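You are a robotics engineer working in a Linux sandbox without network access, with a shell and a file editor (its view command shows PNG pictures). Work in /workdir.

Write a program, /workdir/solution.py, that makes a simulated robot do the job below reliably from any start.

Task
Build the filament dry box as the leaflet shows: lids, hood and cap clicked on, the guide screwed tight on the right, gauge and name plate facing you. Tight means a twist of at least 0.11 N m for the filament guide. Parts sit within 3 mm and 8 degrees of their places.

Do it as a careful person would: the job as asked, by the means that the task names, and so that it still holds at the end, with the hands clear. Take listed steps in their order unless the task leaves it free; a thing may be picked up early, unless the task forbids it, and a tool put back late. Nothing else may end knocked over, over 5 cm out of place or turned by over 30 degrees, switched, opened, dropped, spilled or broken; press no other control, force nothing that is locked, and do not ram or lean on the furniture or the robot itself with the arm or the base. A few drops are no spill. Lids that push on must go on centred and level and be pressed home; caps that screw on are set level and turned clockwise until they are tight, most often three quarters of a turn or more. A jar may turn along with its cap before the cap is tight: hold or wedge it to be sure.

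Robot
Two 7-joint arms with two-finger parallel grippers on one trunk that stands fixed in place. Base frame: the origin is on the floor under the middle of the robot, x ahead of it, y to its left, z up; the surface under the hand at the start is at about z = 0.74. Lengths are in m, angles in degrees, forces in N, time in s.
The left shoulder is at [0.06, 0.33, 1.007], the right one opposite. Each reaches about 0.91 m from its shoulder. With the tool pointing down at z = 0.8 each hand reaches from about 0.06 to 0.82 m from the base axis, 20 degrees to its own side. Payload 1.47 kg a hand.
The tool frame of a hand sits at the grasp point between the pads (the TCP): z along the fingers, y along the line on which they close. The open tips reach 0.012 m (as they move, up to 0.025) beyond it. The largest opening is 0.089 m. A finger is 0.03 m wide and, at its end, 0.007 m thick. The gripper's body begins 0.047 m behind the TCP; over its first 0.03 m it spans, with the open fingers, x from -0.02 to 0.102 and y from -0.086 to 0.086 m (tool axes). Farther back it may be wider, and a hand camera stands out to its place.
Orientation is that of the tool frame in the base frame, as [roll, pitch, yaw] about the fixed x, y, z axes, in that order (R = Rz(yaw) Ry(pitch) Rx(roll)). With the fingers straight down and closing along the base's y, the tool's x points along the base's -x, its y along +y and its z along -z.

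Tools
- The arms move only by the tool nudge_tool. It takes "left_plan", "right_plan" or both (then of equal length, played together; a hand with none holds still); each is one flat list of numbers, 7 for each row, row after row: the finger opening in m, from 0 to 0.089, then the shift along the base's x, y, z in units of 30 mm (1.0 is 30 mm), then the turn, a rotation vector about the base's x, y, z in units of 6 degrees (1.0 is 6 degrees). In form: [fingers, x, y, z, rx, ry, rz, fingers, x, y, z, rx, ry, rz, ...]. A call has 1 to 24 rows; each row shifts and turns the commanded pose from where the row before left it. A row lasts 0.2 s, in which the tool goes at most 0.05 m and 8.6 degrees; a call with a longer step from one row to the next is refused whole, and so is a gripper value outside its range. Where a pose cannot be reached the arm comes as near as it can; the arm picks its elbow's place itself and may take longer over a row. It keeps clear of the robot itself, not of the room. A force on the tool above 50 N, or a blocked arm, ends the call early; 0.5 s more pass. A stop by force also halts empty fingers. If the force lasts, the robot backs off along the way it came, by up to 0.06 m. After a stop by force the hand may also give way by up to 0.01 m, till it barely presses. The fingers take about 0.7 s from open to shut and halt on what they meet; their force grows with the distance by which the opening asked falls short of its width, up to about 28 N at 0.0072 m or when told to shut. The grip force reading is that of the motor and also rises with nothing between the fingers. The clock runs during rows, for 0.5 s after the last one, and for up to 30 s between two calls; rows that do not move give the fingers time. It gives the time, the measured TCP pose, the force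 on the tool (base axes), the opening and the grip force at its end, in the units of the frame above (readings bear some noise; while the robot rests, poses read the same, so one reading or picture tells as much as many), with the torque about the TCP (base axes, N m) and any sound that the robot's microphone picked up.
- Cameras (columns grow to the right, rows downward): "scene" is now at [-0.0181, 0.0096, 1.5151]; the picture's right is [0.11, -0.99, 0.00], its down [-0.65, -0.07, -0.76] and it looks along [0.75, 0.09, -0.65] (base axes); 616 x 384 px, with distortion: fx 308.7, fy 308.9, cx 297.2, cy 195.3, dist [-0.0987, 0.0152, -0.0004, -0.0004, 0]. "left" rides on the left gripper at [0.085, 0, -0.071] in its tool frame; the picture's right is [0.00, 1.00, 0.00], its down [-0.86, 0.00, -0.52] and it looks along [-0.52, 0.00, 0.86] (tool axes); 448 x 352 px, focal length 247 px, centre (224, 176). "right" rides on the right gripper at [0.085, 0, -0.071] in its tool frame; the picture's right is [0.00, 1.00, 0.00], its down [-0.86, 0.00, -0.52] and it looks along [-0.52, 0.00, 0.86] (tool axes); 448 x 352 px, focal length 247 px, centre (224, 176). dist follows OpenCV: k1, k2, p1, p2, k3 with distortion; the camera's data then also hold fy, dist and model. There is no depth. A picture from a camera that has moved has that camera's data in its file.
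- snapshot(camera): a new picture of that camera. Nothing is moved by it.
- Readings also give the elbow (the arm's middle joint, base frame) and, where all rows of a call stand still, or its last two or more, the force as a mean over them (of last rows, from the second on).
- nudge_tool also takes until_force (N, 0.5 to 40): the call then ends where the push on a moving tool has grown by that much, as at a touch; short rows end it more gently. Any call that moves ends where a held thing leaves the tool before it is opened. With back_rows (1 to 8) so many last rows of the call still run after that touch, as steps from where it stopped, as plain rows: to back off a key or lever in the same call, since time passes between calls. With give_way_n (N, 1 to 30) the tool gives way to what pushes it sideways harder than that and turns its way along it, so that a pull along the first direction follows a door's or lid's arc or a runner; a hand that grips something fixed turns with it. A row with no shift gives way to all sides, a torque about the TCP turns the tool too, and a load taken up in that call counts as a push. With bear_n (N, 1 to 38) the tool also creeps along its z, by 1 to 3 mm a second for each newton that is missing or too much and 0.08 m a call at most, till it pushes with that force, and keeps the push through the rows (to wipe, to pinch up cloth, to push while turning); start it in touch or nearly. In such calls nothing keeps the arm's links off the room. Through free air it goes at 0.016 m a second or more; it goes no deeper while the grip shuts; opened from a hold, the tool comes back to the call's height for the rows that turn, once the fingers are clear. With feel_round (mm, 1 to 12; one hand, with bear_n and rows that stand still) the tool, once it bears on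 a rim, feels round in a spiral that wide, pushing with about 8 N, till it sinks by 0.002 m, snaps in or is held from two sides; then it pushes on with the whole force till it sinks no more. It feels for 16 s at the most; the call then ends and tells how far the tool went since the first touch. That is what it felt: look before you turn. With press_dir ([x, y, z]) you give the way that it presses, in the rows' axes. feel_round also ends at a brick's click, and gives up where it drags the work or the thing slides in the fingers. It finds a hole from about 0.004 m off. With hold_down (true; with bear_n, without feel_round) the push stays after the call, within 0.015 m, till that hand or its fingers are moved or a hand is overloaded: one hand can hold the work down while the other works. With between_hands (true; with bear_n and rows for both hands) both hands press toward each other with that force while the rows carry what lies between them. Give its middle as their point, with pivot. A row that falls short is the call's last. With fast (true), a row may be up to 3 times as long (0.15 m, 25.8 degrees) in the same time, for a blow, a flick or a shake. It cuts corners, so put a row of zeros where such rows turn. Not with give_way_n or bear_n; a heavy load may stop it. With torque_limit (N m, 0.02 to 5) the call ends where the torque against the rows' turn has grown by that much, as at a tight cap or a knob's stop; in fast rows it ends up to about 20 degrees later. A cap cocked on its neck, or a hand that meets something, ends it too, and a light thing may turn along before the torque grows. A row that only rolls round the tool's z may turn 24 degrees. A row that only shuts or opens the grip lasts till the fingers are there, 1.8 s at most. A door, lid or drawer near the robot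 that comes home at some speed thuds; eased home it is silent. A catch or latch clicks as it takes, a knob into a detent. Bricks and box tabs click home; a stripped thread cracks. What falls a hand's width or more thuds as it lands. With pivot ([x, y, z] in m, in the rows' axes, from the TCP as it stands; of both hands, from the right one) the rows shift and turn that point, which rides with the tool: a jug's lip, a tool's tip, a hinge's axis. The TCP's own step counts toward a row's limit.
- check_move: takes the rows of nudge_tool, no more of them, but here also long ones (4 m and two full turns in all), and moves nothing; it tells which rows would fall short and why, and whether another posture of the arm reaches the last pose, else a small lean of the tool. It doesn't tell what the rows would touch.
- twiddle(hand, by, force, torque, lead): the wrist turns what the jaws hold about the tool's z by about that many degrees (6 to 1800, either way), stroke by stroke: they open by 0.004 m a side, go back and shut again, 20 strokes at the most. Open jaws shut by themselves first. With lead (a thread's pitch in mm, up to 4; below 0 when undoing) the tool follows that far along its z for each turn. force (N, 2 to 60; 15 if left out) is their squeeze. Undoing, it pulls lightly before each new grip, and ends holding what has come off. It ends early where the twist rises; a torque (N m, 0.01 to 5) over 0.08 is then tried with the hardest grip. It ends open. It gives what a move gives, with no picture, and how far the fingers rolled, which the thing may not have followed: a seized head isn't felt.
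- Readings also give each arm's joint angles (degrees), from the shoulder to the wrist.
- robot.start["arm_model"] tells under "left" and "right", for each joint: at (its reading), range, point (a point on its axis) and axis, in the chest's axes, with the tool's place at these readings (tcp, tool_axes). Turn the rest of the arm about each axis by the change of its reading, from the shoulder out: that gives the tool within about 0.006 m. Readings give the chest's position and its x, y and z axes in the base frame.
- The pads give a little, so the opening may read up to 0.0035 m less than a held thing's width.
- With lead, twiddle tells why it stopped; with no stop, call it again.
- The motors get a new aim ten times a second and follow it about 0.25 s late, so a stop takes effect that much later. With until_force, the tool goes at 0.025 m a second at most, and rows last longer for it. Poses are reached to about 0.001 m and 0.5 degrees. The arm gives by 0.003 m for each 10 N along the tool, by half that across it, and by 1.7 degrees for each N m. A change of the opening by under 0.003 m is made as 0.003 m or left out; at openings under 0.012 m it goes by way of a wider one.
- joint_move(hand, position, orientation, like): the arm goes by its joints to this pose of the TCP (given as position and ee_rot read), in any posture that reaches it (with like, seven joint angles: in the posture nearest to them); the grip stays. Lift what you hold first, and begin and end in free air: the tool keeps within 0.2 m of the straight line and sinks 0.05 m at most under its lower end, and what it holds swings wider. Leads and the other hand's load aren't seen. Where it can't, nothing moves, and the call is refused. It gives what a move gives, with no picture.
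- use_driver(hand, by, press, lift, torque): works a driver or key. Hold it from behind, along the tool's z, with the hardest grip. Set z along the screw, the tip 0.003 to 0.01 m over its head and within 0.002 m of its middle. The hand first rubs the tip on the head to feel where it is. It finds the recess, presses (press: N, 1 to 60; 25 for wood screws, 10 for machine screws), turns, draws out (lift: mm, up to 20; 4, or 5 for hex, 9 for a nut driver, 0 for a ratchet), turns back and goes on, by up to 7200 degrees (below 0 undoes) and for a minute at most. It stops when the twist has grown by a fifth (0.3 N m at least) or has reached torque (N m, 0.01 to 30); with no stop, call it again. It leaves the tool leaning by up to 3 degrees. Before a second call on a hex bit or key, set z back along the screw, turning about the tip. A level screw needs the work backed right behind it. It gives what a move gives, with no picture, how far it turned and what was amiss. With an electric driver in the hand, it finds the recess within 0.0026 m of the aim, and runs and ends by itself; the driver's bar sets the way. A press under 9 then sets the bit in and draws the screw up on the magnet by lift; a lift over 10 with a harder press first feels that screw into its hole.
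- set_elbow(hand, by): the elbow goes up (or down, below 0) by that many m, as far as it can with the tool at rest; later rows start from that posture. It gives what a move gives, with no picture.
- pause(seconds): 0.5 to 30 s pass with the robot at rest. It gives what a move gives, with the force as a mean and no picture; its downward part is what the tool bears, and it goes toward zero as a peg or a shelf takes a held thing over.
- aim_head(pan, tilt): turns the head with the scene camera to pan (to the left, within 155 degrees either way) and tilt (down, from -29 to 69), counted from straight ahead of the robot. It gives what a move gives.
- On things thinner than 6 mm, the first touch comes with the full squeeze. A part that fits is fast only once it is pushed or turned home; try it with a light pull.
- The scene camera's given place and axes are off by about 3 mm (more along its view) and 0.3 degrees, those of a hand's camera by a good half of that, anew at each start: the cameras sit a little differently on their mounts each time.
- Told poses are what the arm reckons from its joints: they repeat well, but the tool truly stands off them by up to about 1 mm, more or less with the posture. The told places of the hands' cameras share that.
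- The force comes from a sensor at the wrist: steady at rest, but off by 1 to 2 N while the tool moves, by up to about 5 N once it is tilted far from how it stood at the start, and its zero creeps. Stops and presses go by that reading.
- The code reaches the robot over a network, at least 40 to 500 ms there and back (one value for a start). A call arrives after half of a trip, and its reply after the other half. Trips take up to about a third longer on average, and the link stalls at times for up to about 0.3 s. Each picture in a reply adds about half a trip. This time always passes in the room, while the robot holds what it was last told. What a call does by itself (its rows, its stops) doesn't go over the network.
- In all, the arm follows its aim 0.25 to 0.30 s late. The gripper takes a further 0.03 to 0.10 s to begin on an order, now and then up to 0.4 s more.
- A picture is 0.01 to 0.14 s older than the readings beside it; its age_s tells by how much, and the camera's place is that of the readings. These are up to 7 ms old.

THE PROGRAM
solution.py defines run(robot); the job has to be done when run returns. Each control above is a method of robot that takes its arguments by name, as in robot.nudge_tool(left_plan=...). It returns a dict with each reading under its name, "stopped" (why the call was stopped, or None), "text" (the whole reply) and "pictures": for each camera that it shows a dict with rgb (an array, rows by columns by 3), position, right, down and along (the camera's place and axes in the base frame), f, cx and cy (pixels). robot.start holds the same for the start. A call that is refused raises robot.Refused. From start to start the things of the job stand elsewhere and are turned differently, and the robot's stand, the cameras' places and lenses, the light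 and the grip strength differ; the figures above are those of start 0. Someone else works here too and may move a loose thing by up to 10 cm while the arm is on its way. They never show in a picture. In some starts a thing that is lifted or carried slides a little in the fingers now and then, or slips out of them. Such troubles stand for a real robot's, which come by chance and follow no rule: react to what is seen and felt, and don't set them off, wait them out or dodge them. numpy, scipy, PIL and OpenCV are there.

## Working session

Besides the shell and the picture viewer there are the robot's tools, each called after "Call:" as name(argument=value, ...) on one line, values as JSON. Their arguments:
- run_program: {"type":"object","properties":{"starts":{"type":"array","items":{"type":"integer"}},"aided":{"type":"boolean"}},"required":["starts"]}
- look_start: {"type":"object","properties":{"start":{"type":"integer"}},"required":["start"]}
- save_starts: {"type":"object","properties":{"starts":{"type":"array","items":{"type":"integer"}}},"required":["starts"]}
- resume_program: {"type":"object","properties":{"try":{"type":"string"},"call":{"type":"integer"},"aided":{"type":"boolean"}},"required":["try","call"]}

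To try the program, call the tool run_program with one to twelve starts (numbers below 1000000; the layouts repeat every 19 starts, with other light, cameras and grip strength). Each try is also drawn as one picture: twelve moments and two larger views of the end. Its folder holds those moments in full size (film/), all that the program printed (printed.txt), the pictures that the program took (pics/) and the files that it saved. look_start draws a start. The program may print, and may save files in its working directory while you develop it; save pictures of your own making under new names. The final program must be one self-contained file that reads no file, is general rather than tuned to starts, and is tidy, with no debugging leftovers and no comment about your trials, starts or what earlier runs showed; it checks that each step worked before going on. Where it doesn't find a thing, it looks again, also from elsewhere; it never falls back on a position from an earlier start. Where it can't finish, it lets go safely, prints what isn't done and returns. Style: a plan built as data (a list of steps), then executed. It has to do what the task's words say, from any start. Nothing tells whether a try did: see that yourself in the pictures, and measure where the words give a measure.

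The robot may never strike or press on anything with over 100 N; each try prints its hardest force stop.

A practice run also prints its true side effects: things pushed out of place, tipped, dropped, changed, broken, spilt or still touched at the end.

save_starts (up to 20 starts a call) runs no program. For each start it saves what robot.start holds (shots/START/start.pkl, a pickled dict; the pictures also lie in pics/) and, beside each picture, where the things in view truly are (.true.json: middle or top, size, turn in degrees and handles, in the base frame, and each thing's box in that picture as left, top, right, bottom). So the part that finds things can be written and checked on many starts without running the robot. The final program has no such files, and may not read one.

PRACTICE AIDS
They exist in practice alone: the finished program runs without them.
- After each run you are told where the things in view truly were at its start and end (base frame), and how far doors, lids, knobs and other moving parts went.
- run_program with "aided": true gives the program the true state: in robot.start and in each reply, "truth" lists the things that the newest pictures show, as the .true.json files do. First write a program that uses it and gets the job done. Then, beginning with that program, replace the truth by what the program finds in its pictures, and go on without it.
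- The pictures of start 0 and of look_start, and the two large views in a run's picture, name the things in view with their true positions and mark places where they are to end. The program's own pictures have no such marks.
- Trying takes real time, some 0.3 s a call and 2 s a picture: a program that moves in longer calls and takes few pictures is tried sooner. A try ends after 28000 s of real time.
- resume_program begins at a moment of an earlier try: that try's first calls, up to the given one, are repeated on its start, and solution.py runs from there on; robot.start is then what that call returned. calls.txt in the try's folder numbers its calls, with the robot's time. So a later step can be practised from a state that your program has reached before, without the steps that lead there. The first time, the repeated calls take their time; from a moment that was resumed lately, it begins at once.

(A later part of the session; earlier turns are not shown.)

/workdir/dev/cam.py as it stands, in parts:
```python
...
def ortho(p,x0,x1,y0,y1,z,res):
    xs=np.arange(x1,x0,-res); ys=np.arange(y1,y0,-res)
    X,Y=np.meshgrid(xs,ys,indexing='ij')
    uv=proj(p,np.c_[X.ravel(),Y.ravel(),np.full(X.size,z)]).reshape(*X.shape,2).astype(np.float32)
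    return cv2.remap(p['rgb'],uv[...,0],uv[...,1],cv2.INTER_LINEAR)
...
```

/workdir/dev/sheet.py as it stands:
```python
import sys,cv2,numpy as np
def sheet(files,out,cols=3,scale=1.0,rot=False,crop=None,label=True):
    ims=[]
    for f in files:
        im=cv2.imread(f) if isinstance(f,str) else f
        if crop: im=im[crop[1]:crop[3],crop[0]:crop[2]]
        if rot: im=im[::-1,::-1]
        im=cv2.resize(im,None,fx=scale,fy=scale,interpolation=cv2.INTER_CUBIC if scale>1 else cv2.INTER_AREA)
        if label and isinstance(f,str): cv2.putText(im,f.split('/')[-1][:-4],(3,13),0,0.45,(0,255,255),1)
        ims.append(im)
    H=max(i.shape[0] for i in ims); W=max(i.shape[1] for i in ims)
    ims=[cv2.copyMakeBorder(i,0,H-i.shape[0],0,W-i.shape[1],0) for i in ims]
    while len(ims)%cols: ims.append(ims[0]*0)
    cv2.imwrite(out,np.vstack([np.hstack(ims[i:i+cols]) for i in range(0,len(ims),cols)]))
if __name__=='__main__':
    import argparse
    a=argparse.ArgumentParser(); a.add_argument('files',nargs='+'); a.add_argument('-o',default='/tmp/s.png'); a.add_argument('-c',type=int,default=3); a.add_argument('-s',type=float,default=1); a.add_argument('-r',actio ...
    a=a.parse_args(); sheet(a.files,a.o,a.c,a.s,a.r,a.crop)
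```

```bash
cd /workdir && sed -e "s/{.*}//" -e 's/  */ /g' runs/005_start0/printed.txt | cut -c1-215 | head -90
```

```text
jm left t 3.3 p [ 450. 550.1 1050. ] err [0. 0.1 0. ] [0.1 0.02 0.12] F [-0.2, -0.1, 0.4] M [0.0, -0.03, 0.0] g 0.0887 0.2 
 dq [ 0. 0.05 0.06 -0.05 -0.13 0.01 0.1 ]
jm right t 7.2 p [ 499.9 -300. 1050.2] err [-0.1 0. 0.2] [-0.17 -0. 0.1 ] F [-0.5, 0.6, -0.1] M [-0.07, -0.08, -0.05] g 0.0887 0.1 
 dq [-0.69 -0.01 0.64 -0. 0.4 0.07 -0.4 ]
rel right t 8.0 p [ 499.9 -299.9 1050.2] err [0. 0.1 0. ] [-0. 0.1 0. ] F [-0.6, 0.4, -0.1] M [-0.04, -0.08, -0.03] g 0.0887 0.1 
rel right t 9.4 p [ 499.9 -299.9 1050.2] err [0. 0. 0.] [0. 0. 0.] F [-0.6, 0.5, -0.1] M [-0.07, -0.09, -0.04] g 0.0887 0.1 
rel right t 10.6 p [ 499.9 -299.9 1050.2] err [-0.5 0. 0. ] [0. 0. 0.] F [-0.7, 0.4, -0.2] M [-0.05, -0.11, -0.04] g 0.0887 0.0 
rel right t 11.8 p [ 501.1 -299.8 1050.1] err [ 0.7 0.1 -0.1] [0. 0. 0.] F [-0.6, 0.4, -0.1] M [-0.06, -0.08, -0.04] g 0.0887 0.1 
rel right t 12.9 p [ 501.1 -299.8 1050.1] err [0.5 0. 0. ] [0. 0. 0.] F [-0.9, 0.5, -0.1] M [-0.07, -0.13, -0.04] g 0.0887 0.0 
rel right t 15.1 p [ 600. -201. 1050.6] err [-1.1 -1.2 0.5] [ 0.09 -0.1 -0.05] F [-0.8, 0.4, -0.1] M [-0.04, -0.11, -0.03] g 0.0887 0.1 
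rel right t 17.1 p [ 600.9 -199.8 1050.2] err [ 0.9 1.2 -0.4] [0. 0. 0.] F [-0.7, 0.4, 0.0] M [-0.05, -0.1, -0.04] g 0.0887 0.1 
rel right t 18.3 p [ 600.9 -199.9 1050.3] err [ 0. -0.1 0.1] [0. 0. 0.] F [-0.8, 0.5, -0.1] M [-0.06, -0.12, -0.04] g 0.0887 0.1 
jm right t 19.9 p [634.2 0.4 980. ] err [-0.09 0.4 0. ] [0. 0.1 0. ] F [-0.8, 0.2, 0.0] M [-0.03, -0.11, -0.02] g 0.0887 0.2 
 dq [-0.7 0.05 0.87 -0.15 -0.42 0.27 0.33]
rel right t 22.1 p [634.3 -0.8 815.1] err [ 0.01 -0.8 -0.26] [ 0. 0.1 -0.1] F [-0.7, 0.2, -0.2] M [-0.04, -0.1, -0.02] g 0.0887 0.1 
rel right t 23.2 p [634.5 -0.8 850.6] err [0.2 0. 0.6] [0. 0. 0.] F [-0.8, 0.5, -0.2] M [-0.07, -0.13, -0.03] g 0.0887 0.1 
jm right t 24.1 p [634. -59.5 849.8] err [-0.21 0.5 -0.2 ] [0.09 0.1 0.05] F [-1.0, 0.3, -0.3] M [-0.06, -0.16, -0.02] g 0.0887 0.0 
 dq [ 0.17 0.02 -0.14 -0.01 0.41 -0.04 -0.24]
rel right t 25.7 p [634.1 -60.3 791.2] err [-0.11 -0.3 0.84] [ 0. 0.1 -0.1] F [-0.9, 0.5, 0.1] M [-0.06, -0.11, -0.04] g 0.0887 0.0 
rel right t 26.9 p [634. -60.9 848.9] err [-0.1 -0.6 -1.1] [0. 0.1 0.1] F [-0.9, 0.6, -0.4] M [-0.08, -0.13, -0.05] g 0.0887 0.0 
jm right t 28.0 p [634.7 59.9 849.5] err [ 0.49 -0.1 -0.5 ] [-0.09 0.1 -0.15] F [-0.9, 0.5, -0.4] M [-0.07, -0.16, -0.04] g 0.0887 0.0 
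 dq [ 0.7 0.28 -0.79 -0.22 1.12 0.16 -0.59]
rel right t 29.6 p [633.8 60. 790.6] err [-0.41 -0. 0.24] [ 0. 0.1 -0.1] F [-0.9, 0.3, 0.1] M [-0.04, -0.11, -0.03] g 0.0887 0.1 
rel right t 30.7 p [633.3 59.6 849.4] err [-0.5 -0.4 -0.6] [ 0.09 -0.1 0.05] F [-0.8, 0.4, -0.2] M [-0.05, -0.11, -0.04] g 0.0887 0.1 
jm right t 31.9 p [584. -0.2 849.8] err [-0.21 -0.2 -0.2 ] [ 0.17 -0.4 0. ] F [-0.3, 0.5, 0.0] M [-0.06, -0.04, -0.04] g 0.0887 0.0 
 dq [ 0.46 0. -0.63 0.36 -0.57 -0.71 0.73]
rel right t 33.5 p [584.2 0.6 790.5] err [-0.01 0.6 0.14] [ 0.09 0.3 -0.05] F [-1.0, 0.6, 0.0] M [-0.08, -0.12, -0.04] g 0.0887 0.1 
rel right t 34.6 p [583.9 0.5 849.7] err [-0.3 -0.1 -0.3] [-0.17 0.1 -0. ] F [-0.8, 0.3, -0.3] M [-0.04, -0.13, -0.03] g 0.0887 0.1 
jm right t 35.8 p [684.6 0.8 850.2] err [0.31 0.8 0.2 ] [-0.09 0. -0.35] F [-0.7, 0.3, 0.0] M [-0.03, -0.11, -0.01] g 0.0887 0.1 
 dq [-0.05 0.06 0.17 -0.31 -0.53 0.45 0.7 ]
rel right t 37.2 p [684.1 -0.3 815.3] err [-0.19 -0.3 -0.06] [ 0. -0.1 0.1] F [-0.7, 0.4, -0.1] M [-0.05, -0.11, -0.03] g 0.0887 0.1 
rel right t 38.7 p [684. -0.8 899.7] err [-0.1 -0.5 -0.3] [0.09 0. 0.05] F [-1.0, 0.5, -0.2] M [-0.06, -0.14, -0.04] g 0.0887 0.1 
jm right t 41.6 p [554.5 0.5 900.4] err [-0.17 0.5 0.4 ] [-0.21 -0.1 0.12] F [-1.3, 1.2, -0.5] M [-0.03, -0.12, -0.18] g 0.0887 0.0 
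 dq [-1.5 -0.14 1.6 0.13 -0.39 0.48 -0.41]
rel right t 43.4 p [561. 3.6 805.6] err [ 6.33 3.6 19.9 ] [0.56 3.79 0.25] F [-0.7, -0.7, 33.8] M [-0.5, 3.0, -0.06] g 0.0887 0.0 
rel right t 45.1 p [554.8 -0.8 980. ] err [ -6.2 -4.4 -20. ] [-0.46 -3.59 -0.26] F [-1.3, 1.1, -0.4] M [-0.03, -0.1, -0.17] g 0.0887 0.0 
jm right t 50.9 p [649.7 -87.4 999.6] err [-0.3 -0.39 -0.4 ] [0. 0.1 0.17] F [2.2, 1.1, 1.9] M [-0.34, 0.16, 0.29] g 0.0887 0.1 
 dq [-2.02 0.25 2.61 -0.01 -1.17 -0.63 0.38]
rel right t 53.1 p [650.3 -86.4 834. ] err [0.3 0.61 0.33] [ 0. -0.2 -0.15] F [2.2, 1.1, 2.1] M [-0.35, 0.15, 0.29] g 0.0887 0.0 
rel right t 54.6 p [650.1 -86.8 979.8] err [-0.2 -0.4 -0.2] [-0. 0.1 -0.13] F [2.4, 1.2, 2.0] M [-0.37, 0.17, 0.3] g 0.0887 0.0 
jm right t 59.1 p [440.2 97.1 980.1] err [0.01 0.1 0.1 ] [-0.09 -0.1 0.15] F [-0.7, 0.2, 0.0] M [-0.02, -0.08, -0.02] g 0.0887 0.1 
 dq [-1.78 -0.01 1.95 0.05 -0.47 0.16 0.17]
rel right t 61.3 p [439.8 97.2 795.7] err [-0.39 0.2 0.34] [0.17 0.1 0. ] F [-0.9, 0.2, -0.1] M [-0.03, -0.13, -0.02] g 0.0887 0.1 
rel right t 63.0 p [439.7 96.8 979.4] err [-0.1 -0.4 -0.6] [0. 0.1 0.1] F [-0.6, 0.3, 0.0] M [-0.06, -0.07, -0.03] g 0.0887 0.1 
jm right t 68.1 p [ 472.9 -314.2 979.4] err [ 0.11 0.09 -0.6 ] [-0. 0.28 -0.03] F [1.9, 1.5, 1.8] M [-0.31, 0.16, 0.18] g 0.0887 0.0 
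 dq [ 4.12 0.01 -4.02 -0.01 -0.1 -0.14 0.23]
rel right t 70.1 p [ 472.4 -313.9 771.8] err [-0.39 0.39 16.24] [-0.19 0.07 0.3 ] F [2.0, 1.4, 2.0] M [-0.29, 0.16, 0.2] g 0.0887 0.0 stopped in row 7 (right hand): the force on the tool passed its limit at 78 N (th
rel right t 72.2 p [ 472.2 -314.3 981. ] err [-0.2 -0.4 1. ] [ 0.38 -0.13 0. ] F [1.7, 1.4, 1.9] M [-0.32, 0.15, 0.16] g 0.0887 0.0 
jm right t 76.0 p [ 453.7 -266.8 979.8] err [-0.49 0.2 -0.2 ] [ 0. 0.1 -0.1] F [-0.6, 0.4, 0.0] M [-0.05, -0.08, -0.04] g 0.0887 0.0 
 dq [-0.68 -0.12 0.87 0.05 0.95 0.07 -0.53]
rel right t 78.7 p [ 455.1 -266.8 790.3] err [ 0.91 0.2 -0.06] [-0.09 -0.3 0.05] F [-0.9, 0.3, -0.1] M [-0.04, -0.13, -0.02] g 0.0887 0.1 
rel right t 81.8 p [ 454.8 -266.9 1000.1] err [-0.3 -0.1 0.1] [-0.09 0.1 -0.05] F [-0.9, 0.3, -0.3] M [-0.04, -0.14, -0.03] g 0.0887 0.0 
jm right t 83.6 p [ 684.8 -270. 999.3] err [ 0.23 0. -0.7 ] [-0.17 0.2 -0.1 ] F [-1.1, 0.5, -0.2] M [-0.06, -0.15, -0.03] g 0.0887 0.0 
 dq [-2.78 0.1 2.88 -0.12 -1.28 0.25 0.94]
rel right t 85.4 p [ 684.2 -269.7 935.2] err [-0.37 0.3 -0.17] [ 0.43 -0.2 -0.14] F [-0.8, 0.3, -0.1] M [-0.04, -0.12, -0.02] g 0.0887 0.1 
jm right t 87.3 p [ 734.6 -328.2 920.3] err [0.2 1.8 0.3] [-0.17 0. -0.1 ] F [-0.9, 0.3, -0.3] M [-0.04, -0.15, -0.02] g 0.0887 0.0 
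 dq [ 0.11 -0.03 0.04 -0.01 -0.85 -0.07 0.89]
rel right t 89.6 p [ 734.4 -331.6 885.3] err [ 0. -1.6 -0.07] [ 0.34 -0. -0.09] F [-0.7, 0.5, -0.1] M [-0.06, -0.1, -0.04] g 0.0887 0.0 
rel right t 91.9 p [ 634.4 -332.1 984.6] err [-0. -0.5 -0.7] [ 0. -0. 0.1] F [-0.8, 0.3, -0.1] M [-0.03, -0.11, -0.02] g 0.0887 0.1 
jm right t 93.4 p [ 550.2 -480. 950.1] err [0.2 0. 0.1] [-0.09 -0.1 -0.15] F [-0.8, 0.3, 0.0] M [-0.04, -0.1, -0.02] g 0.0887 0.0 
 dq [ 4.16 -0.14 -4.13 0.15 -1.12 -0.44 0.98]
rel right t 95.6 p [ 550.5 -479.7 950. ] err [ 0.3 0.3 -0.1] [-0.09 0.1 0.05] F [-0.6, 0.4, 0.1] M [-0.05, -0.08, -0.03] g 0.0887 0.2 
rel right t 97.3 p [ 549.7 -479.7 949.8] err [-0.8 0. -0.2] [0. 0. 0.] F [-0.8, 0.3, 0.2] M [-0.03, -0.09, -0.02] g 0.0699 0.0 
rel right t 99.2 p [ 549.7 -479.7 949.9] err [0. 0. 0.1] [0. 0. 0.] F [-0.7, 0.3, 0.2] M [-0.04, -0.08, -0.03] g 0.05 0.0 
rel right t 101.2 p [ 549.7 -479.7 949.9] err [0. 0. 0.] [0. 0. 0.] F [-0.8, 0.4, 0.1] M [-0.05, -0.09, -0.03] g 0.03 0.0 
rel right t 102.9 p [ 549.7 -479.7 949.9] err [0. 0. 0.] [0. 0. 0.] F [-0.6, 0.3, 0.0] M [-0.02, -0.07, -0.02] g 0.0148 0.0 
rel right t 104.6 p [ 549.7 -479.7 949.9] err [0. 0. 0.] [0. 0. 0.] F [-0.7, 0.3, 0.1] M [-0.04, -0.09, -0.02] g 0.0 22.7 
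jm right t 106.0 p [ 549.7 -480.5 850. ] err [-0.3 -0.5 0. ] [ 0.1 -0.1 0.2] F [0.3, -0.4, 0.3] M [0.06, 0.04, 0.0] g 0.0 22.7 
 dq [ 0.37 -0.1 -0.52 0.17 0.33 -0.08 -0.54]
rel right t 107.0 p [ 550.6 -480.1 781.1] err [0.9 0.4 1.1] [ 0. -0.2 -0.1] F [0.3, 0.0, 0.3] M [0.0, 0.03, 0.0] g 0.0 22.5 
rel right t 109.1 p [ 549.8 -480.2 764.4] err [-0.8 -0.1 13.3] [-0. 0.1 0.1] F [0.2, 0.0, 0.6] M [0.01, 0.04, 0.01] g 0.0 22.8 stopped in row 7 (right hand): the force on the tool changed by as much as was asked; th
rel right t 110.5 p [ 549.8 -480.2 764.4] err [0. 0. 0.] [0. 0. 0.] F [0.2, 0.0, 0.4] M [0.01, 0.03, 0.01] g 0.0 22.3 
rel right t 111.7 p [ 549.5 -480.4 784.5] err [-0.3 -0.2 0.1] [-0.1 0.2 -0. ] F [0.0, 0.0, 0.0] M [0.01, 0.0, -0.01] g 0.0 21.8 
rel right t 113.5 p [ 549.5 -480.4 784.4] err [ 0. 0. -0.1] [0. 0. 0.] F [0.0, 0.0, -0.1] M [0.0, -0.01, 0.0] g 0.03 0.0 
rel right t 115.8 p [ 550.1 -480.4 764.9] err [ 0.6 0. 10.5] [0. 0. 0.] F [0.0, -0.2, 0.6] M [0.05, 0.0, 0.0] g 0.03 0.0 stopped in row 9 (right hand): the force on the tool changed by as much as was asked; the comm
rel right t 117.2 p [ 550. -480.5 764.9] err [-0.1 -0.1 0. ] [0. 0. 0.] F [0.0, 0.0, 0.4] M [0.02, 0.01, 0.0] g 0.03 0.0 
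rel right t 118.4 p [ 549.9 -479.7 785.3] err [-0.1 0.8 0.4] [0. 0. 0.] F [0.1, -0.2, 0.0] M [0.04, 0.02, 0.0] g 0.03 0.0 
rel right t 120.4 p [ 549.8 -480.3 784.8] err [-0.1 -0.6 -0.5] [ 0.1 -0.1 -0.37] F [-0.7, 0.2, -0.1] M [-0.02, -0.11, -0.02] g 0.03 0.0 
rel right t 122.4 p [ 549.6 -480.1 769.1] err [-0.2 0.2 14.3] [ 0.09 -0. 0.05] F [-0.7, 0.4, 0.3] M [-0.05, -0.08, -0.02] g 0.03 0.0 stopped in row 7 (right hand): the force on the tool changed by as much as was ask
rel right t 123.8 p [ 549.6 -480. 769.1] err [0. 0.1 0. ] [0. 0. 0.] F [-0.8, 0.2, 0.3] M [-0.02, -0.08, -0.01] g 0.03 0.1 
rel right t 125.0 p [ 550.1 -479.8 789.2] err [0.5 0.2 0.1] [0. 0. 0.] F [-0.8, 0.3, -0.2] M [-0.04, -0.12, -0.02] g 0.03 0.0 
rel right t 126.8 p [ 550.1 -479.8 789.2] err [0. 0. 0.] [0. 0. 0.] F [-0.9, 0.3, -0.2] M [-0.03, -0.14, -0.02] g 0.0887 0.1 
rel right t 129.9 p [ 549.5 -480.4 758.4] err [-0.6 -0.6 9.2] [-0.09 0. -0.15] F [-0.6, 0.3, 0.3] M [-0.03, -0.08, -0.02] g 0.0887 0.1 stopped in row 13 (right hand): the force on the tool changed by as much as was 
rel right t 131.3 p [ 549.5 -480.3 758.3] err [ 0. 0.1 -0.1] [ 0.09 -0. 0.15] F [-0.6, 0.2, 0.3] M [-0.04, -0.07, -0.02] g 0.0887 0.3 
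rel right t 133.3 p [ 549.9 -480.2 958.4] err [0.4 0.1 0.1] [-0.26 -0. 0.35] F [-0.7, 0.4, -0.1] M [-0.05, -0.09, -0.03] g 0.0 22.8 
jm right t 136.0 p [660.2 0.1 970.4] err [0.2 0.1 0.4] [ 0. -0.2 0.1] F [0.2, -0.3, 0.0] M [0.05, 0.03, 0.0] g 0.0 23.1 
 dq [-0.12 -0.67 0.53 1.15 -0.53 -0.67 -0.01]
rel right t 137.7 p [660.1 -0.3 799.4] err [-0.1 -0.4 -1. ] [0.1 0.1 0.1] F [0.0, -0.7, -0.3] M [0.12, 0.0, 0.0] g 0.0 22.5 
rel right t 140.6 p [660.3 0.1 774.3] err [ 0.2 0.4 14.9] [0. 0. 0.] F [-0.4, -0.4, 2.0] M [0.0, 0.05, 0.02] g 0.0 22.2 stopped in row 12 (right hand): the force on the tool changed by as much as was asked; the comm
rel right t 142.0 p [660.3 0.1 774.3] err [0. 0. 0.] [0. 0. 0.] F [0.1, -0.3, 0.1] M [0.06, 0.01, 0.0] g 0.0 23.1 
```

```bash
cd /workdir && sed -e "s/{.*}//" -e 's/  */ /g' runs/005_start0/printed.txt | cut -c1-200 | sed -n 93,97p; ls runs/005_start0/*.pkl | xargs -n1 basename | tr '\n' ' '; cat > dev/ov.py <<'EOF'
import sys; sys.path.insert(0,'/workdir/dev')
from cam import *
def load(f): return pickle.load(open(f if f.endswith('.pkl') else f+'.pkl','rb'))[0]
def bright(im,g=0.5): return (255*(im/255.)**g).astype(np.uint8)
def grid_ortho(p,c,hx,hy,z,res,step=0.01,g=0.5):
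    im=bright(ortho(p,c[0]-hx,c[0]+hx,c[1]-hy,c[1]+hy,z,res)[:,:,::-1],g).copy()
    for k in range(-30,31):
        v=int(round((hx-k*step)/res)); u=int(round((hy-k*step)/res))
        if 0<=v<im.shape[0]: cv2.line(im,(0,v),(14,v),(0,255,255),1); cv2.putText(im,str(int(k*step*1000)),(16,v+4),0,0.35,(0,255,255),1)
        if 0<=u<im.shape[1]: cv2.line(im,(u,0),(u,14),(0,255,255),1); cv2.putText(im,str(int(k*step*1000)),(u-10,25),0,0.35,(0,255,255),1)
    for a in range(-30,31):
        for b in range(-30,31):
            v=int(round((hx-a*step)/res)); u=int(round((hy-b*step)/res))
            if 0<=v<im.shape[0] and 0<=u<im.shape[1]: cv2.circle(im,(u,v),1,(0,0,255),-1)
    return im
EOF
python3 - <<'EOF'
import sys; sys.path.insert(0,'/workdir/dev')
from ov import *
p=load('/workdir/runs/005_start0/foot0')
cv2.imwrite('/tmp/s.png',grid_ortho(p,(0.65,0),0.08,0.12,0.756,0.0002))
from sheet import sheet
sheet([bright(cv2.imread(f'/workdir/runs/005_start0/{n}.png'),0.6) for n in ['foot5','foot6','guide0','rol0','rol1','pot0','hood0','hood1','spool0']],'/tmp/s2.png',3,1,True)
EOF
```

```text
rel right t 147.3 p [560.9 -60. 767.6] err [0. 0.4 0.6] [0. 0. 0.] F [0.2, -0.1, 0.0] M [0.02, 0.03, 0.0] g 0.0 22.5 
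rel right t 149.1 p [571.2 -59.7 766.9] err [-1.7 0.3 -0.7] [-0.1 0.3 0. ] F [-4.3, -0.9, 1.9] M [-0.02, 0.06, 0.0] g 0.0 22.1 
rel right t 150.5 p [571.2 -59.7 766.9] err [0. 0. 0.] [ 0. -0.1 -0. ] F [-4.0, -0.6, 1.6] M [-0.02, 0.05, 0.0] g 0.0 21.8 
rel right t 152.1 p [562.7 -59.7 867.5] err [1.5 0. 0.6] [ 0.1 -0.2 0. ] F [0.2, -0.3, -0.1] M [0.04, 0.03, 0.0] g 0.0 23.0 
rel right t 153.5 p [562.8 -60.3 967.2] err [ 0.1 -0.6 -0.3] [0. 0. 0.] F [0.2, 0.1, -0.1] M [-0.01, 0.03, -0.01] g 0.0887 0.0 
fing0.pkl fing15.pkl fing30.pkl fing50.pkl fing70.pkl fing89.pkl foot0.pkl foot1.pkl foot2.pkl foot3.pkl foot4.pkl foot5.pkl foot6.pkl guide0.pkl guide1.pkl hood0.pkl hood1.pkl pot0.pkl pot1.pkl rol0.pkl rol1.pkl scene.pkl spool0.pkl 
```

View /tmp/s.png

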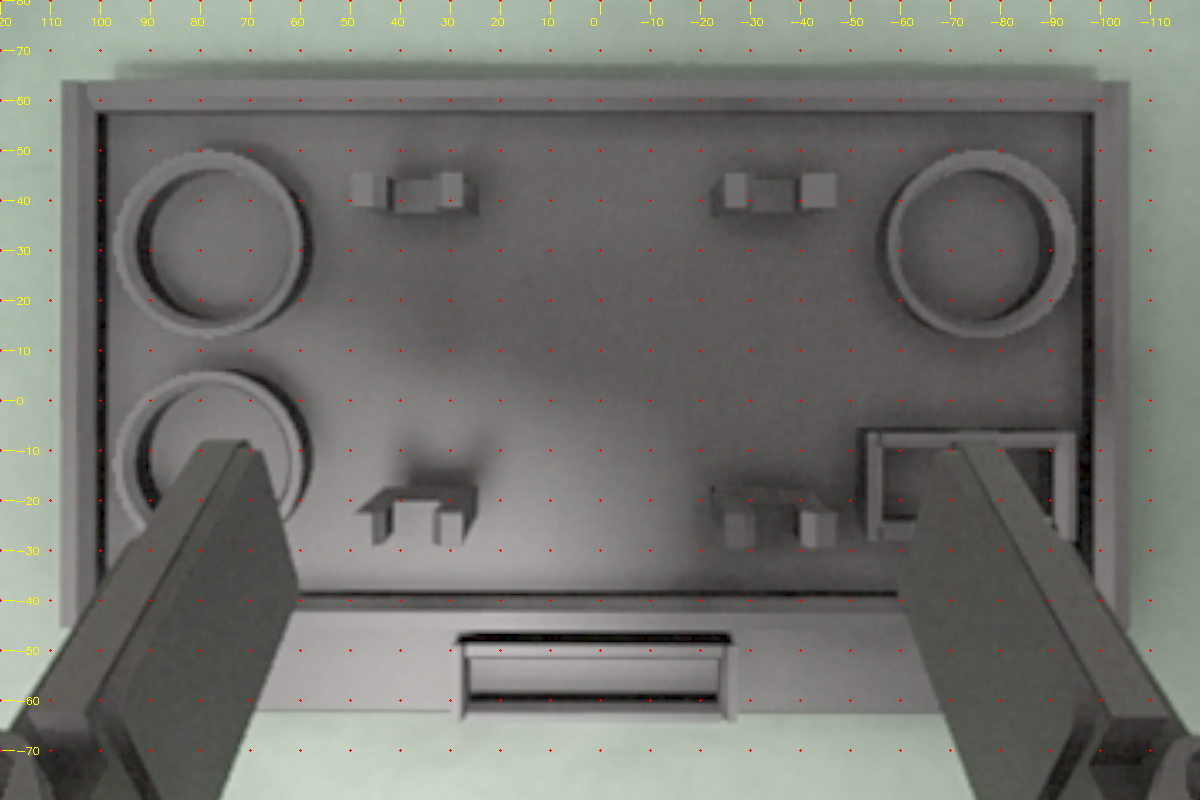

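View /tmp/s2.png

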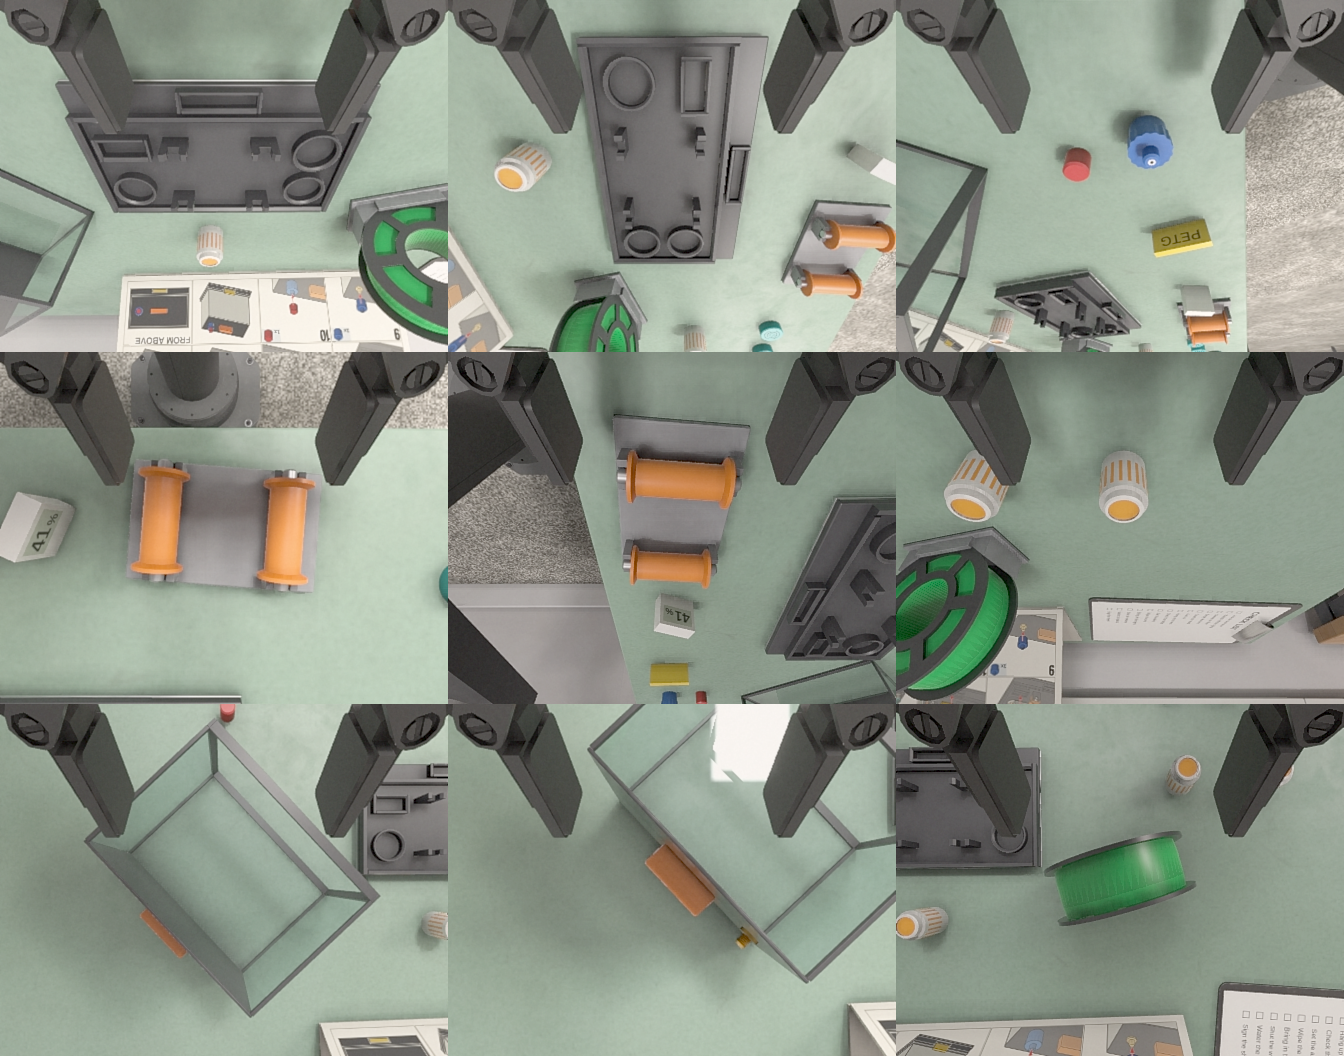

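```bash
cd /workdir && python3 - <<'EOF'
import sys; sys.path.insert(0,'/workdir/dev')
from ov import *
from sheet import sheet
p=load('/workdir/runs/005_start0/foot1'); a=grid_ortho(p,(0.66,-0.065),0.056,0.047,0.756,0.00014,g=0.6)
p=load('/workdir/runs/005_start0/foot3'); b=grid_ortho(p,(0.62,0.0),0.045,0.047,0.753,0.00014,g=0.6)
def st(im): 
    return np.clip((im.astype(float)-30)*2,0,255).astype(np.uint8)
sheet([st(a),st(b)],'/tmp/s.png',2)
im=cv2.imread('/workdir/runs/005_start0/foot6.png'); c=cv2.resize(st(bright(im,0.6))[80:330,120:330],None,fx=3.3,fy=3.3,interpolation=cv2.INTER_CUBIC)
im=cv2.imread('/workdir/runs/004_start0/rol2.png'); d=cv2.resize(bright(im,0.6)[::-1,::-1][90:300,130:330],None,fx=3.3,fy=3.3,interpolation=cv2.INTER_CUBIC)
sheet([c,d],'/tmp/s2.png',2)
EOF
```

```text
(no output)
```

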